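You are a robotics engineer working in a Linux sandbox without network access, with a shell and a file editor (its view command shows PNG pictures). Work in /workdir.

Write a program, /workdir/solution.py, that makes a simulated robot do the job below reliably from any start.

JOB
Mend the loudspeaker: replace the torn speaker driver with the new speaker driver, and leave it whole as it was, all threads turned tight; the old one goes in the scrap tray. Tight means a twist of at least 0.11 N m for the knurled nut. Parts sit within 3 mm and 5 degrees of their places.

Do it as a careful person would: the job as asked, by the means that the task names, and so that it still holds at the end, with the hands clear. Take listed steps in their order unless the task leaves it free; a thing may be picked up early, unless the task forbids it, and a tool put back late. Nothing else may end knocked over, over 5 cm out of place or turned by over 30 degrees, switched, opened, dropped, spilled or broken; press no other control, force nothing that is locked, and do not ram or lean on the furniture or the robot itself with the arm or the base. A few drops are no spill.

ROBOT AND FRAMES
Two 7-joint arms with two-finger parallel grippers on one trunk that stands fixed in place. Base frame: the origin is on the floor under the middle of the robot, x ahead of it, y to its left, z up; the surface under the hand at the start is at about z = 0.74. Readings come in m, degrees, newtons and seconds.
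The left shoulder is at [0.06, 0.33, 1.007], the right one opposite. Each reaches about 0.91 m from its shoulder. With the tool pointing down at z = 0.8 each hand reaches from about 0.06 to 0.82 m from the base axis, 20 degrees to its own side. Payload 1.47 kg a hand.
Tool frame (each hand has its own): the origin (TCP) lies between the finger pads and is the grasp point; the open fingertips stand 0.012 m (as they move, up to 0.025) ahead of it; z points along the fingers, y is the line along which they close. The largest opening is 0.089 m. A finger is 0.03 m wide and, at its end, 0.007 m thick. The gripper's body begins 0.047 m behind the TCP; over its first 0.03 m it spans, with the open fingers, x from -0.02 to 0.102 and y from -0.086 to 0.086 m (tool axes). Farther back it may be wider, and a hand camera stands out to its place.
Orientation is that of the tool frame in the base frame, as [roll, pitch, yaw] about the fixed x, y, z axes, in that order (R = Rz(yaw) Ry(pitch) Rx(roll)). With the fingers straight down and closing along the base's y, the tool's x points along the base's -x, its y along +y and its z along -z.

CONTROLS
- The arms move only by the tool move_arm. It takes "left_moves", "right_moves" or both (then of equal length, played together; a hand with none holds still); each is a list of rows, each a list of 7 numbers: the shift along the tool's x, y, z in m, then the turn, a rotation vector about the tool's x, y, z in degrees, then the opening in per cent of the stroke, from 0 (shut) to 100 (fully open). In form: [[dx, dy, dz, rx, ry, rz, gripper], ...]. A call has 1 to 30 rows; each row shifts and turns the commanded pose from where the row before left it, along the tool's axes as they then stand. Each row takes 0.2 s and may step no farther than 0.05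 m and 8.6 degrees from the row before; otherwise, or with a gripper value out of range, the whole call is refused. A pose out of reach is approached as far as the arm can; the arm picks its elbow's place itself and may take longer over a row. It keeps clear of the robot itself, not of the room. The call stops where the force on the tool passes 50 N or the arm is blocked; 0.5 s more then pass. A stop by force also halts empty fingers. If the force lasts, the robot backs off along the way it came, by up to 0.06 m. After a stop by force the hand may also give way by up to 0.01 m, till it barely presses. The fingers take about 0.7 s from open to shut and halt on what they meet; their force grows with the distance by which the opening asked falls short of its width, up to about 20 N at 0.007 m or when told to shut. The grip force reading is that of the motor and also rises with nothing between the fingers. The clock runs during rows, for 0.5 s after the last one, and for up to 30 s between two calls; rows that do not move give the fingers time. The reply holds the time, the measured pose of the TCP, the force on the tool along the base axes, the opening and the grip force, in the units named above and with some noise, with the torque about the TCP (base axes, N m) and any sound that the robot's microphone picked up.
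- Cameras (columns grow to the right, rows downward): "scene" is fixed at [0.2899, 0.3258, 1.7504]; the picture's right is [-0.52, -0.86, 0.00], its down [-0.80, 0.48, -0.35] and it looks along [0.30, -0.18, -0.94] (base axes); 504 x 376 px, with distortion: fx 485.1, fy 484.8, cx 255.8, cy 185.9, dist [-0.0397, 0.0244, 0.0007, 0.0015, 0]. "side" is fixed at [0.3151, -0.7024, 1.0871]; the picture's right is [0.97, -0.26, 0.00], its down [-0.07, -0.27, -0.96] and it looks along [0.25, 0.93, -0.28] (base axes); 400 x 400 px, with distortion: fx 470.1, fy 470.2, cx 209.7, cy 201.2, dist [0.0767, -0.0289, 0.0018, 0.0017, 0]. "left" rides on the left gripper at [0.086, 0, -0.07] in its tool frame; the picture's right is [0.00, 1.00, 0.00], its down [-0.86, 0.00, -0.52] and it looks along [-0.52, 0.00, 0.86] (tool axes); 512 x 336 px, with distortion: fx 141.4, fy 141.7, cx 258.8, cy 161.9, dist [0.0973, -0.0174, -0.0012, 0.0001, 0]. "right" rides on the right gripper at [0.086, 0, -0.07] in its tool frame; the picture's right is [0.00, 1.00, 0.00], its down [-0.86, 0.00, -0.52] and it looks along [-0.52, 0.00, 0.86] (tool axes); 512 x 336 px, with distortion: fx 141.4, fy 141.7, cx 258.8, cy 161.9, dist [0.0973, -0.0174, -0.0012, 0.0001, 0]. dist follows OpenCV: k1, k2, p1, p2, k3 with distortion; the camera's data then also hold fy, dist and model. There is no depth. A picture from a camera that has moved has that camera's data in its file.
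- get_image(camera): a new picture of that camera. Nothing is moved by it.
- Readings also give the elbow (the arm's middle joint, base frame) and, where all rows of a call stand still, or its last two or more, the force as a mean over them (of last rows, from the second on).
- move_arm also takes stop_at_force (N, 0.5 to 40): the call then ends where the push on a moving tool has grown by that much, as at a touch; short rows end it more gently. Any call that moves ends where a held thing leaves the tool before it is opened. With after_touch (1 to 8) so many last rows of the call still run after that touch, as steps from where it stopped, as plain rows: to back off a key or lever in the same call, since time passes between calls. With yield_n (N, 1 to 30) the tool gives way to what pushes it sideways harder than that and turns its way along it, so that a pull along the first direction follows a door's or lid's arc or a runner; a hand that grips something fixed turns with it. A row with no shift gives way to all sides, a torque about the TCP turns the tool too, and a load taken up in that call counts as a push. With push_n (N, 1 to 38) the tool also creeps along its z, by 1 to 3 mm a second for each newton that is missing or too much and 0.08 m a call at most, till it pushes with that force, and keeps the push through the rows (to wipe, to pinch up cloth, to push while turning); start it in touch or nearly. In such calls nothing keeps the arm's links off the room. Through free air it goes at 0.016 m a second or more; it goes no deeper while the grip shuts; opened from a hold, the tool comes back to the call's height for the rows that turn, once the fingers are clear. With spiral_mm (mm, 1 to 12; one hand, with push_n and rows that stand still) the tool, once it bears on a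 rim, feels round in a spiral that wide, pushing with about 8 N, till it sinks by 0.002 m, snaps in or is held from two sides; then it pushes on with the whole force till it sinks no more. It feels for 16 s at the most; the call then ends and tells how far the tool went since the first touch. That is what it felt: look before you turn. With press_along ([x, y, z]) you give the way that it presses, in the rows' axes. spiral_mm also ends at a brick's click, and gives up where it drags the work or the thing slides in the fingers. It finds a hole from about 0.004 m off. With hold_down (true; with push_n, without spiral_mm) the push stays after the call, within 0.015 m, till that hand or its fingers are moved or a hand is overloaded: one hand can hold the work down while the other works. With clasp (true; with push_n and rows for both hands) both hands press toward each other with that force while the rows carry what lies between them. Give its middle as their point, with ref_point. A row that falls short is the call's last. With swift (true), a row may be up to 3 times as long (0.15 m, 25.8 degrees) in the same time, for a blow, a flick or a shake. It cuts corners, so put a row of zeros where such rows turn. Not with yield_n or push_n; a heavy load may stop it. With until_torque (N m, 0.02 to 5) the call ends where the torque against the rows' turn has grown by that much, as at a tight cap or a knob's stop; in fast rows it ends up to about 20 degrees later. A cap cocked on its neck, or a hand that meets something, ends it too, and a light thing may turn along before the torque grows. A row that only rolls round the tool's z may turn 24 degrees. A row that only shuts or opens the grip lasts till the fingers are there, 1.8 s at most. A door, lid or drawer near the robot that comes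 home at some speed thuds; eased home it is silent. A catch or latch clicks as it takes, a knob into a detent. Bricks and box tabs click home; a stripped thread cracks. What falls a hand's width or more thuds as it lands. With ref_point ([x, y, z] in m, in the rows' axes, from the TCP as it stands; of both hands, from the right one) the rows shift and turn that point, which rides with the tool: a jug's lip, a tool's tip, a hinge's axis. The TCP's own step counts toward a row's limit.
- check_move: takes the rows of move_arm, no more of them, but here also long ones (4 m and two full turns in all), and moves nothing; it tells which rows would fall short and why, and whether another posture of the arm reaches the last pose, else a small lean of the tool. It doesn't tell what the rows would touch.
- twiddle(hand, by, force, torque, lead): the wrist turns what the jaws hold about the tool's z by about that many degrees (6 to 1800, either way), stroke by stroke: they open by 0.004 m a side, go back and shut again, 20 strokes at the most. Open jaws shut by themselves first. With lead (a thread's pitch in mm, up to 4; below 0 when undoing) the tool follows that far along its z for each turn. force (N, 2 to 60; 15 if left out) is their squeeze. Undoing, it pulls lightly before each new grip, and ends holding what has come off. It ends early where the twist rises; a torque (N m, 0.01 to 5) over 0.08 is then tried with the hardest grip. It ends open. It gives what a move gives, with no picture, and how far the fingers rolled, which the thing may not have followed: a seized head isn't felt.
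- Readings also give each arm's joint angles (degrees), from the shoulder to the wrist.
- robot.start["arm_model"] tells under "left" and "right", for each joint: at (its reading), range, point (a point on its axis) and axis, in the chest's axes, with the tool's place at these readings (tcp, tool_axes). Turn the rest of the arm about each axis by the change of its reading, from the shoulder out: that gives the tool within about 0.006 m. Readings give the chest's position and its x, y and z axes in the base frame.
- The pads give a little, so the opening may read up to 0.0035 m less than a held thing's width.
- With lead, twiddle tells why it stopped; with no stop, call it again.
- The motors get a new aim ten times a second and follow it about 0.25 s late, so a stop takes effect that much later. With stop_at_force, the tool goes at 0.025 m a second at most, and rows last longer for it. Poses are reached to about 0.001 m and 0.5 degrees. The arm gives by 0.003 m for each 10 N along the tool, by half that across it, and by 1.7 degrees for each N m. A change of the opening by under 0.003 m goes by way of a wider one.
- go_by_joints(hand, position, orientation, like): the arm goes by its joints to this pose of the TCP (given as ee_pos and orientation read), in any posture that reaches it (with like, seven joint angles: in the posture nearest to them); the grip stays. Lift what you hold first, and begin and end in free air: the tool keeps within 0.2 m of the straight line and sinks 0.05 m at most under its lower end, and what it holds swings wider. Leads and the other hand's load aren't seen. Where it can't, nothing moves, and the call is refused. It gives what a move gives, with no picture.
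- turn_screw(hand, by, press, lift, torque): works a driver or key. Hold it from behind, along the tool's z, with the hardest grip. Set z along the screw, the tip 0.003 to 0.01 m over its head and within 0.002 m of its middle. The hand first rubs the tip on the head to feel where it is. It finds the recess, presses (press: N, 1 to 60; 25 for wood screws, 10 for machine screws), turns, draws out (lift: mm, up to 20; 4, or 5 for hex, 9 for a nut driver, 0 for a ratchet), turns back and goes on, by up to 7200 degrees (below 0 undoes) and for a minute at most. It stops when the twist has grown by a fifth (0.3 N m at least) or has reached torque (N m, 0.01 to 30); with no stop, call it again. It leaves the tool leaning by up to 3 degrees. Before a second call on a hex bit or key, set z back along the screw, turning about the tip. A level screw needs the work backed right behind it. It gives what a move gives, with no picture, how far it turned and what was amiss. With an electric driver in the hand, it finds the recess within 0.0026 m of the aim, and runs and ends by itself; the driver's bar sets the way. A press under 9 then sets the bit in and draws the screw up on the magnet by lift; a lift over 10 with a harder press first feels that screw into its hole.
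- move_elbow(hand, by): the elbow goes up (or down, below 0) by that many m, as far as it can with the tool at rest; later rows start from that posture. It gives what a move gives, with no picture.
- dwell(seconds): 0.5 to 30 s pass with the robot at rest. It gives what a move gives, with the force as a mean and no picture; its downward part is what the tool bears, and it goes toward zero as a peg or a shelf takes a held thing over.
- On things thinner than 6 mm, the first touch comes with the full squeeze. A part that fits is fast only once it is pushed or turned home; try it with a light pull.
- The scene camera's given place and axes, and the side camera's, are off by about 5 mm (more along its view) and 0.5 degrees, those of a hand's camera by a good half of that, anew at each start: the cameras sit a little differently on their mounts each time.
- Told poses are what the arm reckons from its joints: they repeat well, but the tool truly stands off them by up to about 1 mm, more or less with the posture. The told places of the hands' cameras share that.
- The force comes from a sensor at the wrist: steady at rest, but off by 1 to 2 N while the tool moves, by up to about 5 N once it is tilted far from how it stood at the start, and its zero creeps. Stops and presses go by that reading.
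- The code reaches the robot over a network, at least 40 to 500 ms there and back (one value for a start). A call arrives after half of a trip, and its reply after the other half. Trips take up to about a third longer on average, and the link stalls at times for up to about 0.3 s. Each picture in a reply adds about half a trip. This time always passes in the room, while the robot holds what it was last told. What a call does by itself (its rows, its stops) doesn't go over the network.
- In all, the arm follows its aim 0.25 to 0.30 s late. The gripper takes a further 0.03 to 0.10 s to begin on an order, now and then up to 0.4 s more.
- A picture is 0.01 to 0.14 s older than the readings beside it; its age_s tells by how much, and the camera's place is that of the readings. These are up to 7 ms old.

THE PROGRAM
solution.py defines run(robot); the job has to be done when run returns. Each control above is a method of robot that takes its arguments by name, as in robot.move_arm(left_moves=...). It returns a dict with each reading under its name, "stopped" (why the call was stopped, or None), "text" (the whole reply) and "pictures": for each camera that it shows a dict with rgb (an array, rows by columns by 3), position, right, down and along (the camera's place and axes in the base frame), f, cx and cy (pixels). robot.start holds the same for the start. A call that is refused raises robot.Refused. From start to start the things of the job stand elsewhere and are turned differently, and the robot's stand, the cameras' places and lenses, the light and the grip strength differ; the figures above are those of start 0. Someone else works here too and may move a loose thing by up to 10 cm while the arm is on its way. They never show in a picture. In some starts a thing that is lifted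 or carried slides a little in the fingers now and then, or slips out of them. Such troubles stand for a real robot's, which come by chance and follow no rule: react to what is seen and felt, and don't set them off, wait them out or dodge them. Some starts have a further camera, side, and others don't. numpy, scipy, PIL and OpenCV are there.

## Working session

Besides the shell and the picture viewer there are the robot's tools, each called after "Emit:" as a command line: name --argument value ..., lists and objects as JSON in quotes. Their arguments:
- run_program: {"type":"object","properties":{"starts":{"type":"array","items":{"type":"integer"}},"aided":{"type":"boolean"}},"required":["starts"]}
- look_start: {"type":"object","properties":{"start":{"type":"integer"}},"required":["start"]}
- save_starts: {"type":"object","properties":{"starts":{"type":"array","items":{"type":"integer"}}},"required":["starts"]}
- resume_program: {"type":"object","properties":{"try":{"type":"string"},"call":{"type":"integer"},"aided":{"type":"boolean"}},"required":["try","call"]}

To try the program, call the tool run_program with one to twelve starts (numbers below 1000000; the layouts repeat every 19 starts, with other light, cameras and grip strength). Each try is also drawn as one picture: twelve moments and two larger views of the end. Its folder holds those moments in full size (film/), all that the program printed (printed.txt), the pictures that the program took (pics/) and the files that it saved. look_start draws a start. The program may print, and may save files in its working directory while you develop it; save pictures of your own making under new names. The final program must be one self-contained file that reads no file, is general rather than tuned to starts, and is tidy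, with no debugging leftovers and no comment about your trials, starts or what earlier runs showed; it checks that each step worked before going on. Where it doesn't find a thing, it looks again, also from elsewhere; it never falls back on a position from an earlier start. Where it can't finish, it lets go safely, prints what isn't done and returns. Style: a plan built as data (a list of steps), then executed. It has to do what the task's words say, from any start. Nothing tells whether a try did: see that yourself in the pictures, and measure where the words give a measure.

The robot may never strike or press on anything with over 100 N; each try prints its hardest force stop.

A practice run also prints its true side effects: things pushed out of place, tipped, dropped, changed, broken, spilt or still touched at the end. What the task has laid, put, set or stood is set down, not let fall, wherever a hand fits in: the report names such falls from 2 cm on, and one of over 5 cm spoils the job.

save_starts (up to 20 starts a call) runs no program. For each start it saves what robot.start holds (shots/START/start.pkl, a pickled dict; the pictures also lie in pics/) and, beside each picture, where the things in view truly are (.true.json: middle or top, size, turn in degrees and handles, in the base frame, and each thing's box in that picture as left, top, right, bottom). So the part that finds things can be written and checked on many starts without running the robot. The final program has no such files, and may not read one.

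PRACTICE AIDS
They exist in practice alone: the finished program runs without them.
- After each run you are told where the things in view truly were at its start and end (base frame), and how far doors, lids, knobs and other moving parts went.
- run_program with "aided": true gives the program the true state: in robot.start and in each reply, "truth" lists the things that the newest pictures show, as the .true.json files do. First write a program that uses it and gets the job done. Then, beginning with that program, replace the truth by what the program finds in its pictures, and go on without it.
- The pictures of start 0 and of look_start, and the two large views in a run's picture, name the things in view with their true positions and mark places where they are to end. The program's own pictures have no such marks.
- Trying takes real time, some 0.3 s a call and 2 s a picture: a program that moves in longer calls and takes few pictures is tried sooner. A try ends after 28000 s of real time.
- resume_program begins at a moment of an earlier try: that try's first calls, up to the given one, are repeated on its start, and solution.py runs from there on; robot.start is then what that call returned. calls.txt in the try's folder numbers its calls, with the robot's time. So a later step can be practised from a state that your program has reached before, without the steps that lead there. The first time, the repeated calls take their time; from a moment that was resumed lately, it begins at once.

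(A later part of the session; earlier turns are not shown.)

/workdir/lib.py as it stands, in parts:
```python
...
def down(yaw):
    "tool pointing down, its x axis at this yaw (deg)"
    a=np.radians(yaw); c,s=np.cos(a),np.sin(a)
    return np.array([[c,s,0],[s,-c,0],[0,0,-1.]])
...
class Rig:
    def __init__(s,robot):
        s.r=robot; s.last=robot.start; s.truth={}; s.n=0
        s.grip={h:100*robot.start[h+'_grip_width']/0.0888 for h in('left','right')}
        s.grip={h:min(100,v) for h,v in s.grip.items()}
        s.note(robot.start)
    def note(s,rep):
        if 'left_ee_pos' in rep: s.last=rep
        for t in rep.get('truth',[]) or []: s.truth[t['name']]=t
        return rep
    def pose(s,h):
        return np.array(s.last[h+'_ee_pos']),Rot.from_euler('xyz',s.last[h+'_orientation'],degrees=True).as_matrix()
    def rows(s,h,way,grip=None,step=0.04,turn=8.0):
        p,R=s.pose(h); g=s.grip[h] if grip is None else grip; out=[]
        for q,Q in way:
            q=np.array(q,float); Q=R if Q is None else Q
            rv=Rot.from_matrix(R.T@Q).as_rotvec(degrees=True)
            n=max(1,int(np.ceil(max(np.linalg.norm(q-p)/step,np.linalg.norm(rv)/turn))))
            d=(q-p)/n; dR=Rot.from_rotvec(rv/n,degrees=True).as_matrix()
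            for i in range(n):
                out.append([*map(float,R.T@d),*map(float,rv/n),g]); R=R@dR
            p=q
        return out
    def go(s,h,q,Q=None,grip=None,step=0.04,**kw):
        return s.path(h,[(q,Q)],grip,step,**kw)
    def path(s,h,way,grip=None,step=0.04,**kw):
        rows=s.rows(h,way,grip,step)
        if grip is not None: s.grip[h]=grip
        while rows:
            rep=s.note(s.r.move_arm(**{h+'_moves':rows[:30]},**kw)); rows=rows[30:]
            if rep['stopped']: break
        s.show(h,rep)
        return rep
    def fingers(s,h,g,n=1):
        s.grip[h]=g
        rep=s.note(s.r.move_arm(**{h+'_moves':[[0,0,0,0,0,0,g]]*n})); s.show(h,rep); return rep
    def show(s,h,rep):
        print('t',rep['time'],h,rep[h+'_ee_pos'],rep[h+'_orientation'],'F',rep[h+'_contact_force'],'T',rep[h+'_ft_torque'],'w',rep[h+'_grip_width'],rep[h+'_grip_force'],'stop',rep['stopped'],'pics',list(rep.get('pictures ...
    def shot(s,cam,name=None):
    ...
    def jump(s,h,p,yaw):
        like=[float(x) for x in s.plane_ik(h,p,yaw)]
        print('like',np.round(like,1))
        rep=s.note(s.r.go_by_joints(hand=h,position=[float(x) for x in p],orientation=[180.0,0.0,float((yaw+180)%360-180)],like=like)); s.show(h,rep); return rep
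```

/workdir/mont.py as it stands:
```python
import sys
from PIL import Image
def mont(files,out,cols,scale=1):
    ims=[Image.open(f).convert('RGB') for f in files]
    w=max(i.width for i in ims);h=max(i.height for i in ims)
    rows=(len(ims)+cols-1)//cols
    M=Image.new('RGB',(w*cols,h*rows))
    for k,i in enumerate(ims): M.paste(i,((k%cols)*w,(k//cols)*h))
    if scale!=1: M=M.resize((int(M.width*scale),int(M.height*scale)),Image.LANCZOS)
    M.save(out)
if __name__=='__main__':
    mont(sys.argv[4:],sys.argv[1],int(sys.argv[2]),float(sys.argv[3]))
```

Emit:
resume_program --try "004_start0" --call 77 --aided true

```text
start 0: the program ran to its end; ended at 219 s after 10 calls; force stops 0; side effects: speaker nut is still touched; picture: runs/005_start0/film.png
truly, at the start (base frame, m): loudspeaker cabinet middle [0.588, 0.153, 0.783], turned -124.0 degrees; new speaker driver middle [0.548, 0.477, 0.765], turned 170.0 degrees; speaker grille middle [0.606, 0.18, 0.828], turned -124.0 degrees; speaker scrap top [0.593, -0.145, 0.744], turned -104.0 degrees; spares tray middle [0.562, 0.416, 0.747], turned -80.0 degrees; scrap tray middle [0.593, -0.145, 0.754], turned -104.0 degrees
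truly, at the end (base frame, m): loudspeaker cabinet middle [0.588, 0.153, 0.783], turned -124.0 degrees; new speaker driver middle [0.548, 0.477, 0.765], turned 170.0 degrees; knurled nut middle [0.627, 0.241, 0.826], turned -124.0 degrees; knurled nut middle [0.655, 0.222, 0.826], turned -124.0 degrees; knurled nut middle [0.557, 0.138, 0.826], turned -124.0 degrees; knurled nut middle [0.585, 0.119, 0.832], turned -83.0 degrees; speaker grille middle [0.401, 0.299, 0.753], turned -90.0 degrees; torn speaker driver middle [0.606, 0.18, 0.806], turned -124.0 degrees; speaker scrap top [0.593, -0.145, 0.744], turned -104.0 degrees; scrap tray middle [0.593, -0.145, 0.754], turned -104.0 degrees; loudspeaker leaflet middle [0.846, 0.255, 0.873], turned -86.0 degrees; spares tray middle [0.562, 0.416, 0.747], turned -80.0 degrees; screen cloth middle [0.809, -0.172, 0.753], its own corners [[0.691, -0.276, 0.741], [0.902, -0.276, 0.741], [0.919, -0.079, 0.744], [0.701, -0.074, 0.742]], 43% lying open
[-0.08, -0.11, 0.09]'] [([0.627, 0.241, 0.826], -124.0, 0), ([0.655, 0.222, 0.826], -124.0, 0), ([0.557, 0.138, 0.826], -124.0, 0), ([0.585, 0.119, 0.83], 36.0, 0)]
[0, 0, -0.001, 0, 0, 0, 0] 4 1.7 t 207.7 left [0.5847, 0.1193, 0.8563] [-179.0, -0.1, 165.4] F [0.6, -0.1, -2.8] T [-0.05, -0.01, 0.0] w 0.0141 19.6 stop None pics [] J [46.8, 27.9, -29.2, 102.3, 17.6, 54.2, 175.4]
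['left_mean force: [0.8, -0.15, -2.39]'] [([0.627, 0.241, 0.826], -124.0, 0), ([0.655, 0.222, 0.826], -124.0, 0), ([0.557, 0.138, 0.826], -124.0, 0), ([0.585, 0.119, 0.83], 36.0, 0)]
[0, 0, 0.001, 0, 0, 0, 0] 3 1.2 t 209.2 left [0.5847, 0.1193, 0.8563] [-179.0, -0.1, 165.4] F [0.0, 0.0, -0.1] T [-0.01, 0.01, 0.0] w 0.0219 0.1 stop None pics [] J [46.8, 27.9, -29.2, 102.3, 17.6, 54.2, 175.5]
['left_mean force: [-0.1, 0.25, -0.01]'] [([0.627, 0.241, 0.826], -124.0, 0), ([0.655, 0.222, 0.826], -124.0, 0), ([0.557, 0.138, 0.826], -124.0, 0), ([0.585, 0.119, 0.83], 36.0, 0)]
[0, 0, 0, 0, 0, 24, 25] 11 1.7 t 212.1 left [0.5841, 0.1192, 0.8565] [179.1, -0.8, -74.5] F [-0.3, 0.4, -0.1] T [-0.06, -0.04, 0.0] w 0.0219 0.0 stop None pics [] J [11.3, 25.4, 11.6, 102.5, -4.8, 52.9, -49.7]
[] [([0.627, 0.241, 0.826], -124.0, 0), ([0.655, 0.222, 0.826], -124.0, 0), ([0.557, 0.138, 0.826], -124.0, 0), ([0.585, 0.119, 0.83], 36.0, 0)]
[0, 0, 0, 0, 0, 0, 0] 3 1.3 t 213.7 left [0.5845, 0.1192, 0.8567] [179.5, -1.2, -74.4] F [0.8, -0.1, 0.2] T [-0.02, -0.04, -0.02] w 0.0132 19.8 stop None pics [] J [11.3, 25.0, 11.6, 103.2, -4.6, 52.0, -49.8]
['left_mean force: [0.33, 0.03, 0.01]'] [([0.627, 0.241, 0.826], -124.0, 0), ([0.655, 0.222, 0.826], -124.0, 0), ([0.557, 0.138, 0.826], -124.0, 0), ([0.585, 0.119, 0.83], 36.0, 0)]
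[0, 0, 0, 0, 0, -24, 0] 13 4.4 t 217.0 left [0.5845, 0.1191, 0.857] [-179.2, -0.1, 165.4] F [-0.5, 0.4, 0.4] T [-0.03, -0.07, 0.0] w 0.0129 20.0 stop None pics [] J [46.9, 27.9, -29.2, 102.3, 17.4, 54.2, 175.6]
['left_mean force: [-0.44, 0.21, 0.78]'] [([0.627, 0.241, 0.826], -124.0, 0), ([0.655, 0.222, 0.826], -124.0, 0), ([0.557, 0.138, 0.826], -124.0, 0), ([0.585, 0.119, 0.831], -83.0, 1)]
[0, 0, -0.001, 0, 0, 0, 0] 4 1.8 t 218.5 left [0.5846, 0.1189, 0.858] [-179.2, -0.1, 165.3] F [-0.5, 0.2, -0.4] T [-0.04, -0.06, -0.01] w 0.0129 19.6 stop None pics [] J [46.9, 27.8, -29.2, 102.2, 17.3, 54.3, 175.6]
['left_mean force: [-0.38, 0.2, -0.25]'] [([0.627, 0.241, 0.826], -124.0, 0), ([0.655, 0.222, 0.826], -124.0, 0), ([0.557, 0.138, 0.826], -124.0, 0), ([0.585, 0.119, 0.832], -83.0, 1)]
```

```bash
cd /workdir; cut -c1-230 runs/005_start0/printed.txt
```

```text
[0, 0, 0, 0, 0, 24, 25] 11 1.6 t 201.4 left [0.5846, 0.119, 0.856] [179.4, -0.9, -74.5] F [-0.3, 0.3, -0.2] T [-0.06, -0.04, 0.0] w 0.0219 0.1 stop None pics [] J [11.4, 25.3, 11.5, 102.8, -4.8, 52.4, -49.8]
[] [([0.627, 0.241, 0.826], -124.0, 0), ([0.655, 0.222, 0.826], -124.0, 0), ([0.557, 0.138, 0.826], -124.0, 0), ([0.585, 0.119, 0.83], 155.0, 0)]
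[0, 0, 0, 0, 0, 0, 0] 3 1.2 t 202.9 left [0.5847, 0.1191, 0.856] [179.4, -0.9, -74.4] F [-0.3, 0.1, -0.2] T [-0.03, -0.06, 0.0] w 0.0141 19.4 stop None pics [] J [11.5, 25.3, 11.4, 102.8, -4.7, 52.4, -49.7]
['left_mean force: [-0.29, 0.15, -0.17]'] [([0.627, 0.241, 0.826], -124.0, 0), ([0.655, 0.222, 0.826], -124.0, 0), ([0.557, 0.138, 0.826], -124.0, 0), ([0.585, 0.119, 0.83], 155.0, 0)]
[0, 0, 0, 0, 0, -24, 0] 13 3.8 t 206.2 left [0.5846, 0.1193, 0.8563] [-179.0, -0.1, 165.4] F [-0.2, -0.1, 0.1] T [-0.06, -0.03, 0.0] w 0.0141 19.8 stop None pics [] J [46.9, 27.9, -29.2, 102.4, 17.6, 54.1, 175.4]
['left_mean force: [-0.08, -0.11, 0.09]'] [([0.627, 0.241, 0.826], -124.0, 0), ([0.655, 0.222, 0.826], -124.0, 0), ([0.557, 0.138, 0.826], -124.0, 0), ([0.585, 0.119, 0.83], 36.0, 0)]
[0, 0, -0.001, 0, 0, 0, 0] 4 1.7 t 207.7 left [0.5847, 0.1193, 0.8563] [-179.0, -0.1, 165.4] F [0.6, -0.1, -2.8] T [-0.05, -0.01, 0.0] w 0.0141 19.6 stop None pics [] J [46.8, 27.9, -29.2, 102.3, 17.6, 54.2, 175.4]
['left_mean force: [0.8, -0.15, -2.39]'] [([0.627, 0.241, 0.826], -124.0, 0), ([0.655, 0.222, 0.826], -124.0, 0), ([0.557, 0.138, 0.826], -124.0, 0), ([0.585, 0.119, 0.83], 36.0, 0)]
[0, 0, 0.001, 0, 0, 0, 0] 3 1.2 t 209.2 left [0.5847, 0.1193, 0.8563] [-179.0, -0.1, 165.4] F [0.0, 0.0, -0.1] T [-0.01, 0.01, 0.0] w 0.0219 0.1 stop None pics [] J [46.8, 27.9, -29.2, 102.3, 17.6, 54.2, 175.5]
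['left_mean force: [-0.1, 0.25, -0.01]'] [([0.627, 0.241, 0.826], -124.0, 0), ([0.655, 0.222, 0.826], -124.0, 0), ([0.557, 0.138, 0.826], -124.0, 0), ([0.585, 0.119, 0.83], 36.0, 0)]
[0, 0, 0, 0, 0, 24, 25] 11 1.7 t 212.1 left [0.5841, 0.1192, 0.8565] [179.1, -0.8, -74.5] F [-0.3, 0.4, -0.1] T [-0.06, -0.04, 0.0] w 0.0219 0.0 stop None pics [] J [11.3, 25.4, 11.6, 102.5, -4.8, 52.9, -49.7]
[] [([0.627, 0.241, 0.826], -124.0, 0), ([0.655, 0.222, 0.826], -124.0, 0), ([0.557, 0.138, 0.826], -124.0, 0), ([0.585, 0.119, 0.83], 36.0, 0)]
[0, 0, 0, 0, 0, 0, 0] 3 1.3 t 213.7 left [0.5845, 0.1192, 0.8567] [179.5, -1.2, -74.4] F [0.8, -0.1, 0.2] T [-0.02, -0.04, -0.02] w 0.0132 19.8 stop None pics [] J [11.3, 25.0, 11.6, 103.2, -4.6, 52.0, -49.8]
['left_mean force: [0.33, 0.03, 0.01]'] [([0.627, 0.241, 0.826], -124.0, 0), ([0.655, 0.222, 0.826], -124.0, 0), ([0.557, 0.138, 0.826], -124.0, 0), ([0.585, 0.119, 0.83], 36.0, 0)]
[0, 0, 0, 0, 0, -24, 0] 13 4.4 t 217.0 left [0.5845, 0.1191, 0.857] [-179.2, -0.1, 165.4] F [-0.5, 0.4, 0.4] T [-0.03, -0.07, 0.0] w 0.0129 20.0 stop None pics [] J [46.9, 27.9, -29.2, 102.3, 17.4, 54.2, 175.6]
['left_mean force: [-0.44, 0.21, 0.78]'] [([0.627, 0.241, 0.826], -124.0, 0), ([0.655, 0.222, 0.826], -124.0, 0), ([0.557, 0.138, 0.826], -124.0, 0), ([0.585, 0.119, 0.831], -83.0, 1)]
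[0, 0, -0.001, 0, 0, 0, 0] 4 1.8 t 218.5 left [0.5846, 0.1189, 0.858] [-179.2, -0.1, 165.3] F [-0.5, 0.2, -0.4] T [-0.04, -0.06, -0.01] w 0.0129 19.6 stop None pics [] J [46.9, 27.8, -29.2, 102.2, 17.3, 54.3, 175.6]
['left_mean force: [-0.38, 0.2, -0.25]'] [([0.627, 0.241, 0.826], -124.0, 0), ([0.655, 0.222, 0.826], -124.0, 0), ([0.557, 0.138, 0.826], -124.0, 0), ([0.585, 0.119, 0.832], -83.0, 1)]
```

```bash
cd /workdir; python3 - <<'E'
s=open('lib.py').read()
s=s.replace("""        s.note(robot.start)
""","""        s.note(robot.start); s.cmd={h:s.pose(h) for h in('left','right')}; s.quiet=False
""")
s=s.replace("p,R=s.pose(h); g=","p,R=s.cmd[h]; g=")
a=s.index("    def path(");b=s.index("    def fingers")
s=s[:a]+'''    def raw(s,h,rows,**kw):
        while rows:
            part=rows[:30]; rows=rows[30:]
            rep=s.note(s.r.move_arm(**{h+'_moves':part},**kw))
            p,R=s.cmd[h]; p0=p
            for r in part:
                p=p+R@np.array(r[:3]); R=R@Rot.from_rotvec(r[3:6],degrees=True).as_matrix()
            s.grip[h]=part[-1][6]
            if rep['stopped']:
                m,M=s.pose(h); d=p-p0
                if np.linalg.norm(d)>1e-4 and 'row\\'s line' in rep['stopped']:
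                    d/=np.linalg.norm(d); p=p0+d*(d@(m-p0))
                else: p,R=m,M
                s.cmd[h]=(p,R); break
            s.cmd[h]=(p,R)
        if not s.quiet: s.show(h,rep)
        return rep
    def path(s,h,way,grip=None,step=0.04,**kw):
        return s.raw(h,s.rows(h,way,grip,step),**kw)
'''+s[b:]
s=s.replace("like=like)); s.show","like=like)); s.cmd[h]=(np.array(p,float),down(yaw)); s.show")
s=s.replace("""'stop',rep['stopped'],'pics',list(rep.get('pictures',{})), 'J',rep[h+'_joint angles'])""","""rep.get(h+'_mean force',''),'E',np.round(1000*(s.pose(h)[0]-s.cmd[h][0]),1),(rep['stopped'] or '')[:200],[l for l in rep['text'].split('\\n') if not l.startswith(('left_','right_','chest','time'))])""")
open('lib.py','w').write(s)
E
cat > solution.py <<'E'
import sys,time; sys.path.insert(0,'/workdir')
from lib import *
def run(robot):
    g=Rig(robot); h='left'
    g.jump(h,[0.45,0.3,1.03],-90)
    P=np.array([0.42,0.2,0.85]); Q=down(-110)
    g.go(h,P,Q); g.quiet=True
    def rep(tag):
        p,R=g.pose(h); print(tag,np.round((g.cmd[h][0]-P)*1000,1),np.round((p-P)*1000,1),np.round(Rot.from_matrix(R@g.cmd[h][1].T).as_rotvec(degrees=True),1),g.last[h+'_joint angles'])
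    for ax in range(3):
        for k in list(range(0,12))+[8,5,2,0]:
            g.go(h,P+np.eye(3)[ax]*0.0003*k,Q); rep('xyz'[ax])
    for k in range(12):
        g.go(h,P,down(-110+0.3*k)); rep('yaw')
    for k in range(6):
        g.go(h,P+np.random.randn(3)*0.01,Q); g.go(h,P,Q); rep('back')
    g.quiet=False
    for o in (100,80,66,58,45,30,16,0):
        g.go(h,[0.42,0.2,0.775],Q,grip=o); g.fingers(h,o)
        g.go(h,[0.42,0.2,0.745],Q,step=0.003,stop_at_force=3)
        g.show(h,g.note(robot.dwell(seconds=0.6)))
        g.go(h,[0.42,0.2,0.775],Q)
E
```

```text
(no output)
```

Emit:
run_program --starts '[1]' --aided true

```text
start 1: the program ran to its end; ended at 124 s after 114 calls; force stops 0; side effects: none; picture: runs/006_start1/film.png
truly, at the start (base frame, m): loudspeaker cabinet middle [0.717, 0.173, 0.783], turned -94.0 degrees; new speaker driver middle [0.497, 0.45, 0.761], turned 15.0 degrees; speaker grille middle [0.719, 0.205, 0.828], turned -94.0 degrees; speaker scrap top [0.597, -0.167, 0.744], turned -69.0 degrees; scrap tray middle [0.597, -0.167, 0.754], turned -69.0 degrees
truly, at the end (base frame, m): loudspeaker cabinet middle [0.717, 0.173, 0.783], turned -94.0 degrees; new speaker driver middle [0.497, 0.45, 0.761], turned 15.0 degrees; speaker grille middle [0.719, 0.205, 0.828], turned -94.0 degrees; speaker scrap top [0.597, -0.167, 0.744], turned -69.0 degrees; spares tray middle [0.649, 0.476, 0.747], turned -106.0 degrees; scrap tray middle [0.597, -0.167, 0.754], turned -69.0 degrees
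.3] E [ 0.1  0.  -0.1]  ["left joints allow a turn about the tool's z of: [90.0, -270.0]"]
t 113.7 left [0.4201, 0.2, 0.7749] [-179.8, -0.1, -110.0] F [0.2, 0.1, -0.4] T [-0.01, 0.04, -0.01] w 0.0139 0.0 [0.28, 0.06, -0.33] E [ 0.1  0.  -0.1]  ["left joints allow a turn about the tool's z of: [90.0, -270.0]"]
t 115.5 left [0.4204, 0.1996, 0.7649] [-179.8, -0.1, -110.0] F [0.1, -0.2, 0.3] T [0.03, 0.03, 0.0] w 0.0139 0.1  E [ 0.4 -0.4  0. ] stopped in row 6 (left hand): the force on the tool changed by as much as was asked; the commanded pose now lies on the row's line, as far along as the tool got ["left joints allow a turn about the tool's z of: [90.0, -270.0]", "stopped in row 6 (left hand): the force on the tool changed by as much as was asked; the commanded pose now lies on the row's line, as far along as the tool got"]
t 116.8 left [0.4203, 0.1996, 0.765] [-179.8, -0.1, -110.0] F [0.2, -0.1, 0.0] T [0.01, 0.03, 0.0] w 0.0139 0.1 [0.16, -0.22, 0.06] E [ 0.3 -0.4  0.1]  []
t 117.8 left [0.42, 0.2, 0.7749] [-179.8, -0.1, -110.0] F [-0.3, 0.3, -0.1] T [-0.05, -0.03, -0.01] w 0.0139 0.0  E [ 0.   0.  -0.1]  ["left joints allow a turn about the tool's z of: [90.0, -270.0]"]
t 118.9 left [0.4201, 0.2, 0.7749] [-179.8, -0.1, -110.0] F [0.0, 0.2, -0.1] T [-0.03, 0.01, 0.0] w 0.0 22.8 [-0.03, 0.25, 0.03] E [ 0.1  0.  -0.1]  ["left joints allow a turn about the tool's z of: [90.0, -270.0]"]
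t 119.9 left [0.4201, 0.2, 0.7749] [-179.8, -0.1, -110.0] F [0.1, 0.0, 0.0] T [-0.01, 0.03, 0.0] w 0.0 23.1 [0.08, 0.07, 0.02] E [ 0.1  0.  -0.1]  ["left joints allow a turn about the tool's z of: [90.0, -270.0]"]
t 121.8 left [0.4202, 0.1999, 0.764] [-179.8, -0.1, -110.0] F [0.0, -0.1, 0.0] T [0.02, 0.01, 0.01] w 0.0 22.6  E [ 0.2 -0.1  0. ] stopped in row 6 (left hand): the force on the tool changed by as much as was asked; the commanded pose now lies on the row's line, as far along as the tool got ["left joints allow a turn about the tool's z of: [90.0, -270.0]", "stopped in row 6 (left hand): the force on the tool changed by as much as was asked; the commanded pose now lies on the row's line, as far along as the tool got"]
t 123.0 left [0.4202, 0.1998, 0.764] [-179.8, -0.1, -110.0] F [-0.1, 0.0, -0.1] T [-0.01, -0.01, 0.0] w 0.0 22.9 [-0.04, 0.11, 0.07] E [ 0.2 -0.2  0. ]  []
t 124.0 left [0.4196, 0.2, 0.7748] [-179.8, -0.1, -110.0] F [0.2, 0.2, -0.5] T [-0.03, 0.03, -0.01] w 0.0 22.4  E [-0.4  0.  -0.2]  ["left joints allow a turn about the tool's z of: [90.0, -270.0]"]
```

```bash
cd /workdir; cut -c1-190 runs/006_start1/printed.txt
```

```text
like [  4.4 -16.9   0.  123.9   0.   73.1 -85.6]
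t 2.4 left [0.4501, 0.3, 1.0298] [179.8, 0.0, -90.1] F [0.2, 0.6, -0.2] T [-0.1, 0.03, 0.01] w 0.0887 0.1  E [ 0.1  0.  -0.2]  []
t 4.4 left [0.4199, 0.1995, 0.8497] [180.0, 0.0, -110.0] F [-0.5, 0.1, -0.3] T [-0.02, -0.07, -0.01] w 0.0887 0.0  E [-0.1 -0.5 -0.3]  ["left joints allow a turn about the tool's z of: [80.0
x [0. 0. 0.] [ 0.1  0.  -0.5] [-0.1 -0.1  0.1] [13.2, -5.8, 6.7, 144.7, 1.2, 40.9, -91.0]
x [0.3 0.  0. ] [ 0.1 -0.1 -0.5] [-0.1 -0.1  0.1] [13.2, -5.8, 6.7, 144.7, 1.2, 41.0, -91.0]
x [0.6 0.  0. ] [ 0.1 -0.1 -0.5] [-0.1 -0.1  0.1] [13.2, -5.8, 6.7, 144.7, 1.2, 41.0, -91.0]
x [0.9 0.  0. ] [ 1.  -0.3 -0.2] [-0.1 -0.1  0.1] [13.2, -5.6, 6.7, 144.5, 1.1, 41.0, -90.9]
x [1.2 0.  0. ] [ 0.9 -0.3 -0.2] [-0.1 -0.1  0.1] [13.2, -5.6, 6.7, 144.5, 1.1, 41.0, -91.0]
x [1.5 0.  0. ] [ 0.9 -0.3 -0.2] [-0.1 -0.1  0.1] [13.2, -5.6, 6.7, 144.5, 1.1, 41.0, -91.0]
x [1.8 0.  0. ] [ 2.5  0.3 -0.1] [-0.1 -0.1  0.1] [13.1, -5.4, 6.6, 144.3, 1.1, 41.0, -91.1]
x [2.1 0.  0. ] [2.4 0.2 0. ] [-0.1 -0.1  0.1] [13.1, -5.4, 6.6, 144.3, 1.1, 41.0, -91.1]
x [2.4 0.  0. ] [2.4 0.2 0. ] [-0.1 -0.1  0.1] [13.1, -5.4, 6.6, 144.3, 1.1, 41.0, -91.1]
x [2.7 0.  0. ] [ 3.4 -0.3 -0.3] [-0.1 -0.1  0.1] [13.1, -5.2, 6.6, 144.1, 1.0, 41.0, -91.0]
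x [3. 0. 0.] [ 3.4 -0.3 -0.2] [-0.1 -0.1  0.1] [13.1, -5.2, 6.6, 144.1, 1.0, 41.0, -91.0]
x [3.3 0.  0. ] [ 3.4 -0.3 -0.2] [-0.1 -0.1  0.1] [13.1, -5.2, 6.6, 144.1, 1.0, 41.0, -91.0]
x [2.4 0.  0. ] [ 3.4 -0.3 -0.2] [-0.1 -0.1  0.1] [13.1, -5.2, 6.6, 144.1, 1.0, 41.0, -91.0]
x [1.5 0.  0. ] [ 2.3 -0.1 -0.2] [-0.1 -0.1  0.1] [13.1, -5.4, 6.6, 144.3, 1.1, 41.0, -91.1]
x [0.6 0.  0. ] [ 1.2 -0.6 -0.2] [-0.1 -0.1  0.1] [13.2, -5.6, 6.7, 144.5, 1.1, 41.0, -90.9]
x [0. 0. 0.] [0.1 0.1 0.1] [-0.1 -0.1  0.1] [13.2, -5.8, 6.7, 144.7, 1.2, 40.9, -91.0]
y [0. 0. 0.] [0.1 0.1 0.1] [-0.1 -0.1  0.1] [13.2, -5.8, 6.7, 144.7, 1.2, 41.0, -91.0]
y [0.  0.3 0. ] [0.1 0.1 0.1] [-0.1 -0.1  0.1] [13.2, -5.8, 6.7, 144.7, 1.2, 41.0, -91.0]
y [0.  0.6 0. ] [ 0.4  1.  -0.2] [-0.1 -0.1  0.1] [13.1, -5.8, 6.6, 144.7, 1.1, 41.0, -91.1]
y [0.  0.9 0. ] [ 0.4  0.9 -0.2] [-0.1 -0.1  0.1] [13.1, -5.8, 6.6, 144.7, 1.1, 41.0, -91.1]
y [0.  1.2 0. ] [ 0.4  0.9 -0.2] [-0.1 -0.1  0.1] [13.1, -5.8, 6.6, 144.7, 1.1, 41.0, -91.1]
y [0.  1.5 0. ] [ 0.3  0.9 -0.2] [-0.1 -0.1  0.1] [13.1, -5.8, 6.6, 144.7, 1.1, 41.0, -91.1]
y [0.  1.8 0. ] [ 0.9  1.7 -0.2] [-0.1 -0.1  0.1] [13.0, -5.8, 6.5, 144.7, 1.1, 41.0, -91.2]
y [0.  2.1 0. ] [ 0.9  1.7 -0.2] [-0.1 -0.1  0.1] [13.0, -5.8, 6.5, 144.7, 1.1, 41.0, -91.2]
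y [0.  2.4 0. ] [ 0.9  1.7 -0.2] [-0.1 -0.1  0.1] [13.0, -5.8, 6.5, 144.7, 1.1, 41.0, -91.2]
y [0.  2.7 0. ] [ 0.3  3.1 -0.2] [-0.1 -0.1  0.1] [13.0, -6.0, 6.4, 144.9, 1.2, 40.9, -91.4]
y [0. 3. 0.] [ 0.3  3.  -0.2] [-0.1 -0.1  0.1] [13.0, -5.9, 6.4, 144.8, 1.1, 40.9, -91.4]
y [0.  3.3 0. ] [ 0.3  3.  -0.2] [-0.1 -0.1  0.1] [13.0, -5.9, 6.4, 144.9, 1.1, 40.9, -91.4]
y [0.  2.4 0. ] [ 0.3  3.  -0.2] [-0.1 -0.1  0.1] [13.0, -5.9, 6.4, 144.9, 1.1, 40.9, -91.4]
y [0.  1.5 0. ] [ 0.9  1.3 -0.3] [-0.1 -0.1  0.1] [13.0, -5.7, 6.5, 144.6, 1.1, 41.0, -91.2]
y [0.  0.6 0. ] [ 0.4  0.7 -0.1] [-0.1 -0.1  0.1] [13.1, -5.8, 6.6, 144.7, 1.1, 41.0, -91.1]
y [0. 0. 0.] [ 0.5  0.8 -0.1] [-0.1 -0.1  0.1] [13.1, -5.8, 6.6, 144.7, 1.1, 41.0, -91.1]
z [0. 0. 0.] [ 0.5  0.8 -0.1] [-0.1 -0.1  0.1] [13.1, -5.8, 6.6, 144.7, 1.1, 41.0, -91.1]
z [0.  0.  0.3] [ 0.5  0.8 -0.1] [-0.1 -0.1  0.1] [13.1, -5.8, 6.6, 144.7, 1.1, 41.0, -91.1]
z [0.  0.  0.6] [ 0.1 -0.4  1. ] [-0.1 -0.1  0.1] [13.2, -5.9, 6.7, 144.6, 1.2, 41.1, -91.0]
z [0.  0.  0.9] [ 0.  -0.2  0.8] [-0.1 -0.1  0.1] [13.2, -5.9, 6.7, 144.6, 1.2, 41.2, -91.0]
z [0.  0.  1.2] [ 0.  -0.2  0.8] [-0.1 -0.1  0.1] [13.2, -5.9, 6.7, 144.6, 1.2, 41.2, -91.0]
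z [0.  0.  1.5] [ 0.1 -0.1  2. ] [-0.1 -0.1  0.1] [13.2, -6.0, 6.7, 144.5, 1.2, 41.3, -91.0]
z [0.  0.  1.8] [ 0.  -0.2  1.9] [-0.1 -0.1  0.1] [13.2, -6.0, 6.7, 144.5, 1.2, 41.3, -91.0]
z [0.  0.  2.1] [ 0.1 -0.1  1.9] [-0.1 -0.1  0.1] [13.2, -6.0, 6.7, 144.5, 1.2, 41.3, -91.0]
z [0.  0.  2.4] [ 0.1 -0.1  1.9] [-0.1 -0.1  0.1] [13.2, -6.0, 6.7, 144.5, 1.2, 41.3, -91.0]
z [0.  0.  2.7] [0.5 0.6 3. ] [-0.1 -0.1  0.1] [13.1, -6.2, 6.6, 144.5, 1.2, 41.5, -91.1]
z [0. 0. 3.] [0.5 0.5 2.9] [-0.1 -0.1  0.1] [13.1, -6.2, 6.6, 144.5, 1.2, 41.5, -91.1]
z [0.  0.  3.3] [0.5 0.5 3. ] [-0.1 -0.1  0.1] [13.1, -6.2, 6.6, 144.5, 1.2, 41.5, -91.1]
z [0.  0.  2.4] [0.5 0.5 2.9] [-0.1 -0.1  0.1] [13.1, -6.2, 6.6, 144.5, 1.2, 41.5, -91.1]
z [0.  0.  1.5] [0.5 0.7 1.9] [-0.1 -0.1  0.1] [13.1, -6.0, 6.6, 144.5, 1.2, 41.4, -91.1]
z [0.  0.  0.6] [0.4 0.7 0.8] [-0.1 -0.1  0.1] [13.1, -5.9, 6.6, 144.6, 1.2, 41.2, -91.1]
z [0. 0. 0.] [ 0.4  0.7 -0.3] [-0.1 -0.1  0.1] [13.1, -5.7, 6.6, 144.7, 1.1, 41.0, -91.1]
yaw [0. 0. 0.] [ 0.5  0.7 -0.2] [-0.1 -0.1  0.1] [13.1, -5.8, 6.6, 144.7, 1.1, 41.0, -91.1]
yaw [0. 0. 0.] [ 0.4  0.7 -0.2] [-0.1 -0.1 -0.2] [13.1, -5.8, 6.6, 144.7, 1.1, 41.0, -91.1]
yaw [0. 0. 0.] [ 0.5  0.6 -0.2] [-0.1 -0.1  0. ] [13.1, -5.8, 6.6, 144.7, 1.1, 41.0, -90.6]
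yaw [0. 0. 0.] [ 0.5  0.6 -0.2] [-0.1 -0.1  0.2] [13.1, -5.8, 6.7, 144.7, 1.2, 41.0, -90.1]
yaw [0. 0. 0.] [ 0.5  0.6 -0.2] [-0.1 -0.1 -0.1] [13.1, -5.8, 6.7, 144.7, 1.2, 41.0, -90.1]
yaw [0. 0. 0.] [ 0.5  0.6 -0.2] [-0.1 -0.1  0.1] [13.0, -5.8, 6.7, 144.7, 1.2, 40.9, -89.6]
yaw [0. 0. 0.] [ 0.5  0.6 -0.2] [-0.1 -0.1 -0.2] [13.0, -5.8, 6.7, 144.7, 1.2, 40.9, -89.6]
yaw [0. 0. 0.] [ 0.5  0.6 -0.2] [-0.1 -0.1  0. ] [13.0, -5.8, 6.7, 144.7, 1.2, 40.9, -89.1]
yaw [0. 0. 0.] [ 0.5  0.6 -0.2] [-0.1 -0.1  0.2] [13.0, -5.8, 6.8, 144.7, 1.2, 40.9, -88.6]
yaw [0. 0. 0.] [ 0.5  0.6 -0.2] [-0.1 -0.1 -0.1] [13.0, -5.8, 6.8, 144.7, 1.2, 40.9, -88.6]
yaw [0. 0. 0.] [ 0.5  0.6 -0.2] [-0.1 -0.1  0.1] [13.0, -5.8, 6.8, 144.7, 1.2, 40.9, -88.1]
yaw [0. 0. 0.] [ 0.5  0.6 -0.2] [-0.1 -0.1 -0.2] [13.0, -5.8, 6.8, 144.7, 1.2, 40.9, -88.1]
back [-0.  0.  0.] [0.7 0.1 0.1] [-0.2 -0.2  0. ] [13.1, -5.7, 6.7, 144.6, 1.1, 40.9, -91.1]
back [0. 0. 0.] [0.1 0.6 0.5] [-0.2 -0.2  0. ] [13.1, -5.9, 6.6, 144.7, 1.2, 41.0, -91.1]
back [ 0. -0.  0.] [ 0.6 -0.3  0.5] [-0.  -0.1  0. ] [13.2, -5.8, 6.7, 144.6, 1.1, 41.1, -91.0]
back [0. 0. 0.] [0.5 0.2 0.6] [-0.2 -0.2  0. ] [13.2, -5.9, 6.6, 144.7, 1.2, 41.0, -91.1]
back [0. 0. 0.] [0.4 0.  0.3] [-0.1 -0.1  0. ] [13.2, -5.8, 6.6, 144.6, 1.2, 41.0, -91.1]
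back [0. 0. 0.] [ 0.5 -0.2  0.5] [-0.1 -0.1  0.1] [13.2, -5.8, 6.6, 144.5, 1.2, 41.1, -91.0]
t 73.4 left [0.4202, 0.1998, 0.7749] [180.0, -0.1, -110.0] F [0.0, 0.2, 0.4] T [-0.04, 0.0, 0.0] w 0.0887 0.1  E [ 0.2 -0.2 -0.1]  ["left joints allow a turn about the tool's z of: [90.0, -2
t 74.3 left [0.42, 0.1998, 0.775] [-179.9, -0.1, -110.0] F [0.0, 0.3, 0.0] T [-0.06, 0.01, 0.0] w 0.0887 0.1 [0.09, 0.23, 0.02] E [ 0.  -0.2  0. ]  ["left joints allow a turn about the tool'
t 77.2 left [0.4207, 0.2005, 0.7521] [-179.9, -0.1, -110.0] F [-0.4, -0.1, 0.4] T [0.04, -0.02, 0.01] w 0.0887 0.5  E [0.7 0.5 0. ] stopped in row 11 (left hand): the force on the tool chang
t 78.5 left [0.4207, 0.2004, 0.7521] [-179.9, -0.1, -110.0] F [-0.3, 0.1, 0.3] T [0.01, -0.02, 0.01] w 0.0887 0.0 [-0.18, 0.1, 0.19] E [0.7 0.4 0. ]  []
t 79.4 left [0.4199, 0.2005, 0.7745] [-179.8, -0.1, -110.0] F [-0.4, 0.4, 0.0] T [-0.07, -0.05, 0.0] w 0.0887 0.0  E [-0.1  0.5 -0.5]  ["left joints allow a turn about the tool's z of: [90.0
t 80.6 left [0.4202, 0.2005, 0.7745] [-179.9, -0.1, -110.0] F [-0.1, 0.5, 0.0] T [-0.08, -0.01, 0.0] w 0.0707 0.1 [-0.25, 0.17, -0.09] E [ 0.2  0.5 -0.5]  ["left joints allow a turn about th
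t 81.5 left [0.4202, 0.2005, 0.7745] [-179.9, -0.1, -110.0] F [-0.3, 0.2, -0.1] T [-0.04, -0.04, 0.0] w 0.0707 0.1 [-0.32, 0.29, -0.12] E [ 0.2  0.5 -0.5]  ["left joints allow a turn about t
t 83.9 left [0.4208, 0.2003, 0.7582] [-179.9, -0.1, -110.0] F [0.1, 0.5, 1.0] T [-0.01, 0.03, 0.0] w 0.0712 0.3  E [0.8 0.3 0. ] stopped in row 8 (left hand): the force on the tool changed b
t 85.2 left [0.4207, 0.2003, 0.7583] [-179.9, -0.1, -110.0] F [0.4, 0.3, 0.8] T [0.02, 0.03, -0.02] w 0.0707 0.0 [0.36, 0.33, 0.76] E [0.7 0.3 0.1]  []
t 86.1 left [0.4197, 0.2006, 0.7748] [-179.9, -0.1, -110.0] F [0.1, 0.2, -0.3] T [-0.03, 0.03, 0.0] w 0.0707 0.0  E [-0.3  0.6 -0.2]  ["left joints allow a turn about the tool's z of: [90.0,
t 87.3 left [0.4205, 0.2001, 0.7752] [-179.9, -0.1, -110.0] F [-0.1, -0.2, 0.0] T [0.01, -0.01, 0.0] w 0.0588 0.1 [-0.17, -0.09, -0.15] E [0.5 0.1 0.2]  ["left joints allow a turn about the 
t 88.2 left [0.4205, 0.2001, 0.7752] [-179.8, -0.1, -110.0] F [0.0, 0.0, -0.1] T [-0.01, 0.0, 0.0] w 0.0588 0.1 [-0.15, -0.09, -0.07] E [0.5 0.1 0.2]  ["left joints allow a turn about the to
t 90.4 left [0.4207, 0.1999, 0.761] [-179.9, -0.1, -110.0] F [-0.1, 0.2, 0.9] T [0.01, -0.01, 0.0] w 0.0588 0.5  E [ 0.7 -0.1  0. ] stopped in row 7 (left hand): the force on the tool change
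t 91.7 left [0.4206, 0.1999, 0.7611] [-179.9, -0.1, -110.0] F [0.3, 0.1, 0.6] T [0.03, 0.03, 0.0] w 0.0588 0.1 [0.19, 0.24, 0.57] E [ 0.6 -0.1  0.1]  []
t 92.6 left [0.4197, 0.2003, 0.7749] [-179.8, -0.1, -110.0] F [0.2, 0.0, -0.2] T [0.0, 0.02, 0.0] w 0.0588 0.0  E [-0.3  0.3 -0.1]  ["left joints allow a turn about the tool's z of: [90.0, -
t 93.8 left [0.4199, 0.2002, 0.7749] [-179.8, -0.1, -110.0] F [0.2, 0.0, -0.2] T [0.0, 0.02, 0.0] w 0.052 0.0 [0.17, -0.01, -0.19] E [-0.1  0.2 -0.1]  ["left joints allow a turn about the to
t 94.7 left [0.4199, 0.2002, 0.7749] [-179.8, -0.1, -110.0] F [0.1, -0.1, -0.1] T [0.02, 0.02, 0.0] w 0.052 0.2 [0.13, -0.15, -0.14] E [-0.1  0.2 -0.1]  ["left joints allow a turn about the 
t 96.8 left [0.4202, 0.1998, 0.7625] [-179.9, -0.1, -110.0] F [-0.1, 0.6, 0.5] T [-0.05, 0.03, 0.01] w 0.052 0.7  E [ 0.2 -0.2  0. ] stopped in row 7 (left hand): the force on the tool chang
t 98.1 left [0.4202, 0.1997, 0.7625] [-179.9, -0.1, -110.0] F [-0.1, 0.5, 0.2] T [-0.05, 0.02, 0.01] w 0.052 0.6 [-0.09, 0.53, 0.25] E [ 0.2 -0.3  0. ]  []
t 99.0 left [0.42, 0.2, 0.7746] [-179.8, -0.1, -110.0] F [0.4, 0.4, -0.1] T [-0.06, 0.07, -0.01] w 0.052 0.2  E [ 0.   0.  -0.4]  ["left joints allow a turn about the tool's z of: [90.0, -27
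t 100.2 left [0.4202, 0.1999, 0.7745] [-179.8, -0.1, -110.0] F [0.4, 0.2, 0.0] T [-0.04, 0.07, 0.0] w 0.0399 0.1 [0.19, 0.28, -0.07] E [ 0.2 -0.1 -0.5]  ["left joints allow a turn about the 
t 101.1 left [0.4202, 0.1999, 0.7745] [-179.8, -0.1, -110.0] F [0.2, 0.4, -0.2] T [-0.07, 0.05, 0.0] w 0.0399 0.1 [0.23, 0.28, -0.04] E [ 0.2 -0.1 -0.5]  ["left joints allow a turn about the
t 103.0 left [0.4203, 0.2001, 0.7641] [-179.9, -0.1, -110.0] F [0.2, -0.2, 0.4] T [0.02, 0.03, 0.01] w 0.0399 0.1  E [0.3 0.1 0. ] stopped in row 6 (left hand): the force on the tool changed
t 104.3 left [0.4202, 0.2001, 0.7641] [-179.8, -0.1, -110.0] F [0.1, -0.2, 0.2] T [0.03, -0.01, 0.0] w 0.0399 0.2 [0.11, -0.18, 0.29] E [0.2 0.1 0. ]  []
t 105.2 left [0.4199, 0.2003, 0.775] [-179.8, -0.1, -110.0] F [0.0, -0.1, 0.0] T [0.02, 0.02, 0.0] w 0.0399 0.1  E [-0.1  0.3  0. ]  ["left joints allow a turn about the tool's z of: [90.0, 
t 106.6 left [0.4202, 0.2001, 0.7752] [-179.8, -0.1, -110.0] F [-0.2, 0.2, 0.1] T [-0.02, -0.02, 0.0] w 0.0269 0.0 [0.13, 0.11, -0.08] E [0.2 0.1 0.2]  ["left joints allow a turn about the t
t 107.5 left [0.4203, 0.2001, 0.7752] [-179.8, -0.1, -110.0] F [0.1, 0.2, 0.0] T [-0.03, 0.02, 0.0] w 0.0269 0.0 [0.07, 0.14, -0.03] E [0.3 0.1 0.2]  ["left joints allow a turn about the too
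t 109.3 left [0.4205, 0.1999, 0.7649] [-179.8, -0.1, -110.0] F [0.0, 0.4, 0.2] T [-0.07, -0.02, 0.01] w 0.0269 0.0  E [ 0.5 -0.1  0. ] stopped in row 6 (left hand): the force on the tool cha
t 110.6 left [0.4204, 0.2, 0.7649] [-179.8, -0.1, -110.0] F [-0.1, 0.4, 0.3] T [-0.07, -0.02, 0.02] w 0.0269 0.0 [-0.03, 0.4, 0.17] E [0.4 0.  0. ]  []
t 111.6 left [0.4199, 0.2, 0.7748] [-179.8, -0.1, -110.0] F [0.2, 0.2, -0.1] T [-0.03, 0.04, -0.01] w 0.0269 0.0  E [-0.1  0.  -0.2]  ["left joints allow a turn about the tool's z of: [90.0,
t 112.7 left [0.4201, 0.2, 0.7749] [-179.8, -0.1, -110.0] F [0.4, 0.1, -0.2] T [-0.02, 0.06, -0.01] w 0.0139 0.1 [0.26, 0.04, -0.3] E [ 0.1  0.  -0.1]  ["left joints allow a turn about the t
t 113.7 left [0.4201, 0.2, 0.7749] [-179.8, -0.1, -110.0] F [0.2, 0.1, -0.4] T [-0.01, 0.04, -0.01] w 0.0139 0.0 [0.28, 0.06, -0.33] E [ 0.1  0.  -0.1]  ["left joints allow a turn about the 
t 115.5 left [0.4204, 0.1996, 0.7649] [-179.8, -0.1, -110.0] F [0.1, -0.2, 0.3] T [0.03, 0.03, 0.0] w 0.0139 0.1  E [ 0.4 -0.4  0. ] stopped in row 6 (left hand): the force on the tool chang
t 116.8 left [0.4203, 0.1996, 0.765] [-179.8, -0.1, -110.0] F [0.2, -0.1, 0.0] T [0.01, 0.03, 0.0] w 0.0139 0.1 [0.16, -0.22, 0.06] E [ 0.3 -0.4  0.1]  []
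t 117.8 left [0.42, 0.2, 0.7749] [-179.8, -0.1, -110.0] F [-0.3, 0.3, -0.1] T [-0.05, -0.03, -0.01] w 0.0139 0.0  E [ 0.   0.  -0.1]  ["left joints allow a turn about the tool's z of: [90.0,
t 118.9 left [0.4201, 0.2, 0.7749] [-179.8, -0.1, -110.0] F [0.0, 0.2, -0.1] T [-0.03, 0.01, 0.0] w 0.0 22.8 [-0.03, 0.25, 0.03] E [ 0.1  0.  -0.1]  ["left joints allow a turn about the tool
t 119.9 left [0.4201, 0.2, 0.7749] [-179.8, -0.1, -110.0] F [0.1, 0.0, 0.0] T [-0.01, 0.03, 0.0] w 0.0 23.1 [0.08, 0.07, 0.02] E [ 0.1  0.  -0.1]  ["left joints allow a turn about the tool's
t 121.8 left [0.4202, 0.1999, 0.764] [-179.8, -0.1, -110.0] F [0.0, -0.1, 0.0] T [0.02, 0.01, 0.01] w 0.0 22.6  E [ 0.2 -0.1  0. ] stopped in row 6 (left hand): the force on the tool changed
t 123.0 left [0.4202, 0.1998, 0.764] [-179.8, -0.1, -110.0] F [-0.1, 0.0, -0.1] T [-0.01, -0.01, 0.0] w 0.0 22.9 [-0.04, 0.11, 0.07] E [ 0.2 -0.2  0. ]  []
t 124.0 left [0.4196, 0.2, 0.7748] [-179.8, -0.1, -110.0] F [0.2, 0.2, -0.5] T [-0.03, 0.03, -0.01] w 0.0 22.4  E [-0.4  0.  -0.2]  ["left joints allow a turn about the tool's z of: [90.0, -
```

```bash
cd /workdir; cat > cam.py <<'E'
import numpy as np,cv2,pickle,json
class Cam:
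    def __init__(s,pic):
        s.rgb=pic['rgb']; s.p=np.array(pic['position'],float)
        R=np.array([pic['right'],pic['down'],pic['along']],float); u,_,v=np.linalg.svd(R); s.R=u@v
        s.f=np.array([pic['f'],pic.get('fy',pic['f'])]); s.c=np.array([pic['cx'],pic['cy']]); s.d=np.array(pic.get('dist',[0]*5),float)
    def proj(s,P):
        X=(np.asarray(P)-s.p)@s.R.T; z=np.maximum(X[...,2],1e-4); x=X[...,0]/z;y=X[...,1]/z
        r=np.minimum(x*x+y*y,4.5);k1,k2,p1,p2,k3=s.d; k=1+k1*r+k2*r*r+k3*r**3
        return np.stack([x*k+2*p1*x*y+p2*(r+2*x*x),y*k+p1*(r+2*y*y)+2*p2*x*y],-1)*s.f+s.c
    def at(s,uv,z):
        K=np.array([[s.f[0],0,s.c[0]],[0,s.f[1],s.c[1]],[0,0,1]])
        xy=cv2.undistortPoints(np.array(uv,float).reshape(-1,1,2),K,s.d).reshape(-1,2)
        d=np.c_[xy,np.ones(len(xy))]@s.R
        return s.p+d*((z-s.p[2])/d[:,2])[:,None]
    def ortho(s,x0,x1,y0,y1,z,res):
        X,Y=np.meshgrid(np.arange(x1,x0,-res),np.arange(y1,y0,-res),indexing='ij')
        uv=s.proj(np.stack([X,Y,0*X+z],-1)).astype(np.float32)
        return cv2.remap(s.rgb,uv[...,0],uv[...,1],cv2.INTER_LINEAR)
def load(png):
    from PIL import Image
    d=json.load(open(png[:-4]+'.json')); d['rgb']=np.array(Image.open(png).convert('RGB')); return d
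E
python3 - <<'E'
from cam import *
from PIL import Image
np.set_printoptions(precision=3,suppress=True)
c=Cam(load('shots/0/pics/000_scene.png'))
print(c.at([(99,211),(257,118)],0.74),c.at([(18,100),(216,0)],1.005))
ims=[]
for s in range(19):
    c=Cam(load(f'shots/{s}/pics/000_scene.png'))
    o=c.ortho(0.1,1.0,-0.5,0.8,0.74,0.0026)
    for x in np.arange(0.2,1,0.1): o[int((1.0-x)/0.0026),::3]=(255,255,0)
    for y in np.arange(-0.4,0.8,0.2): o[::3,int((0.8-y)/0.0026)]=(255,255,0)
    cv2.putText(o,str(s),(5,25),0,1,(0,255,0),2)
    Image.fromarray(o).save(f'my/o{s:02d}.png')
E
python3 mont.py my/a.png 4 1 my/o??.png
```

```text
[[0.737 0.457 0.74 ]
 [0.754 0.043 0.74 ]] [[0.883 0.461 1.005]
 [0.892 0.052 1.005]]
```

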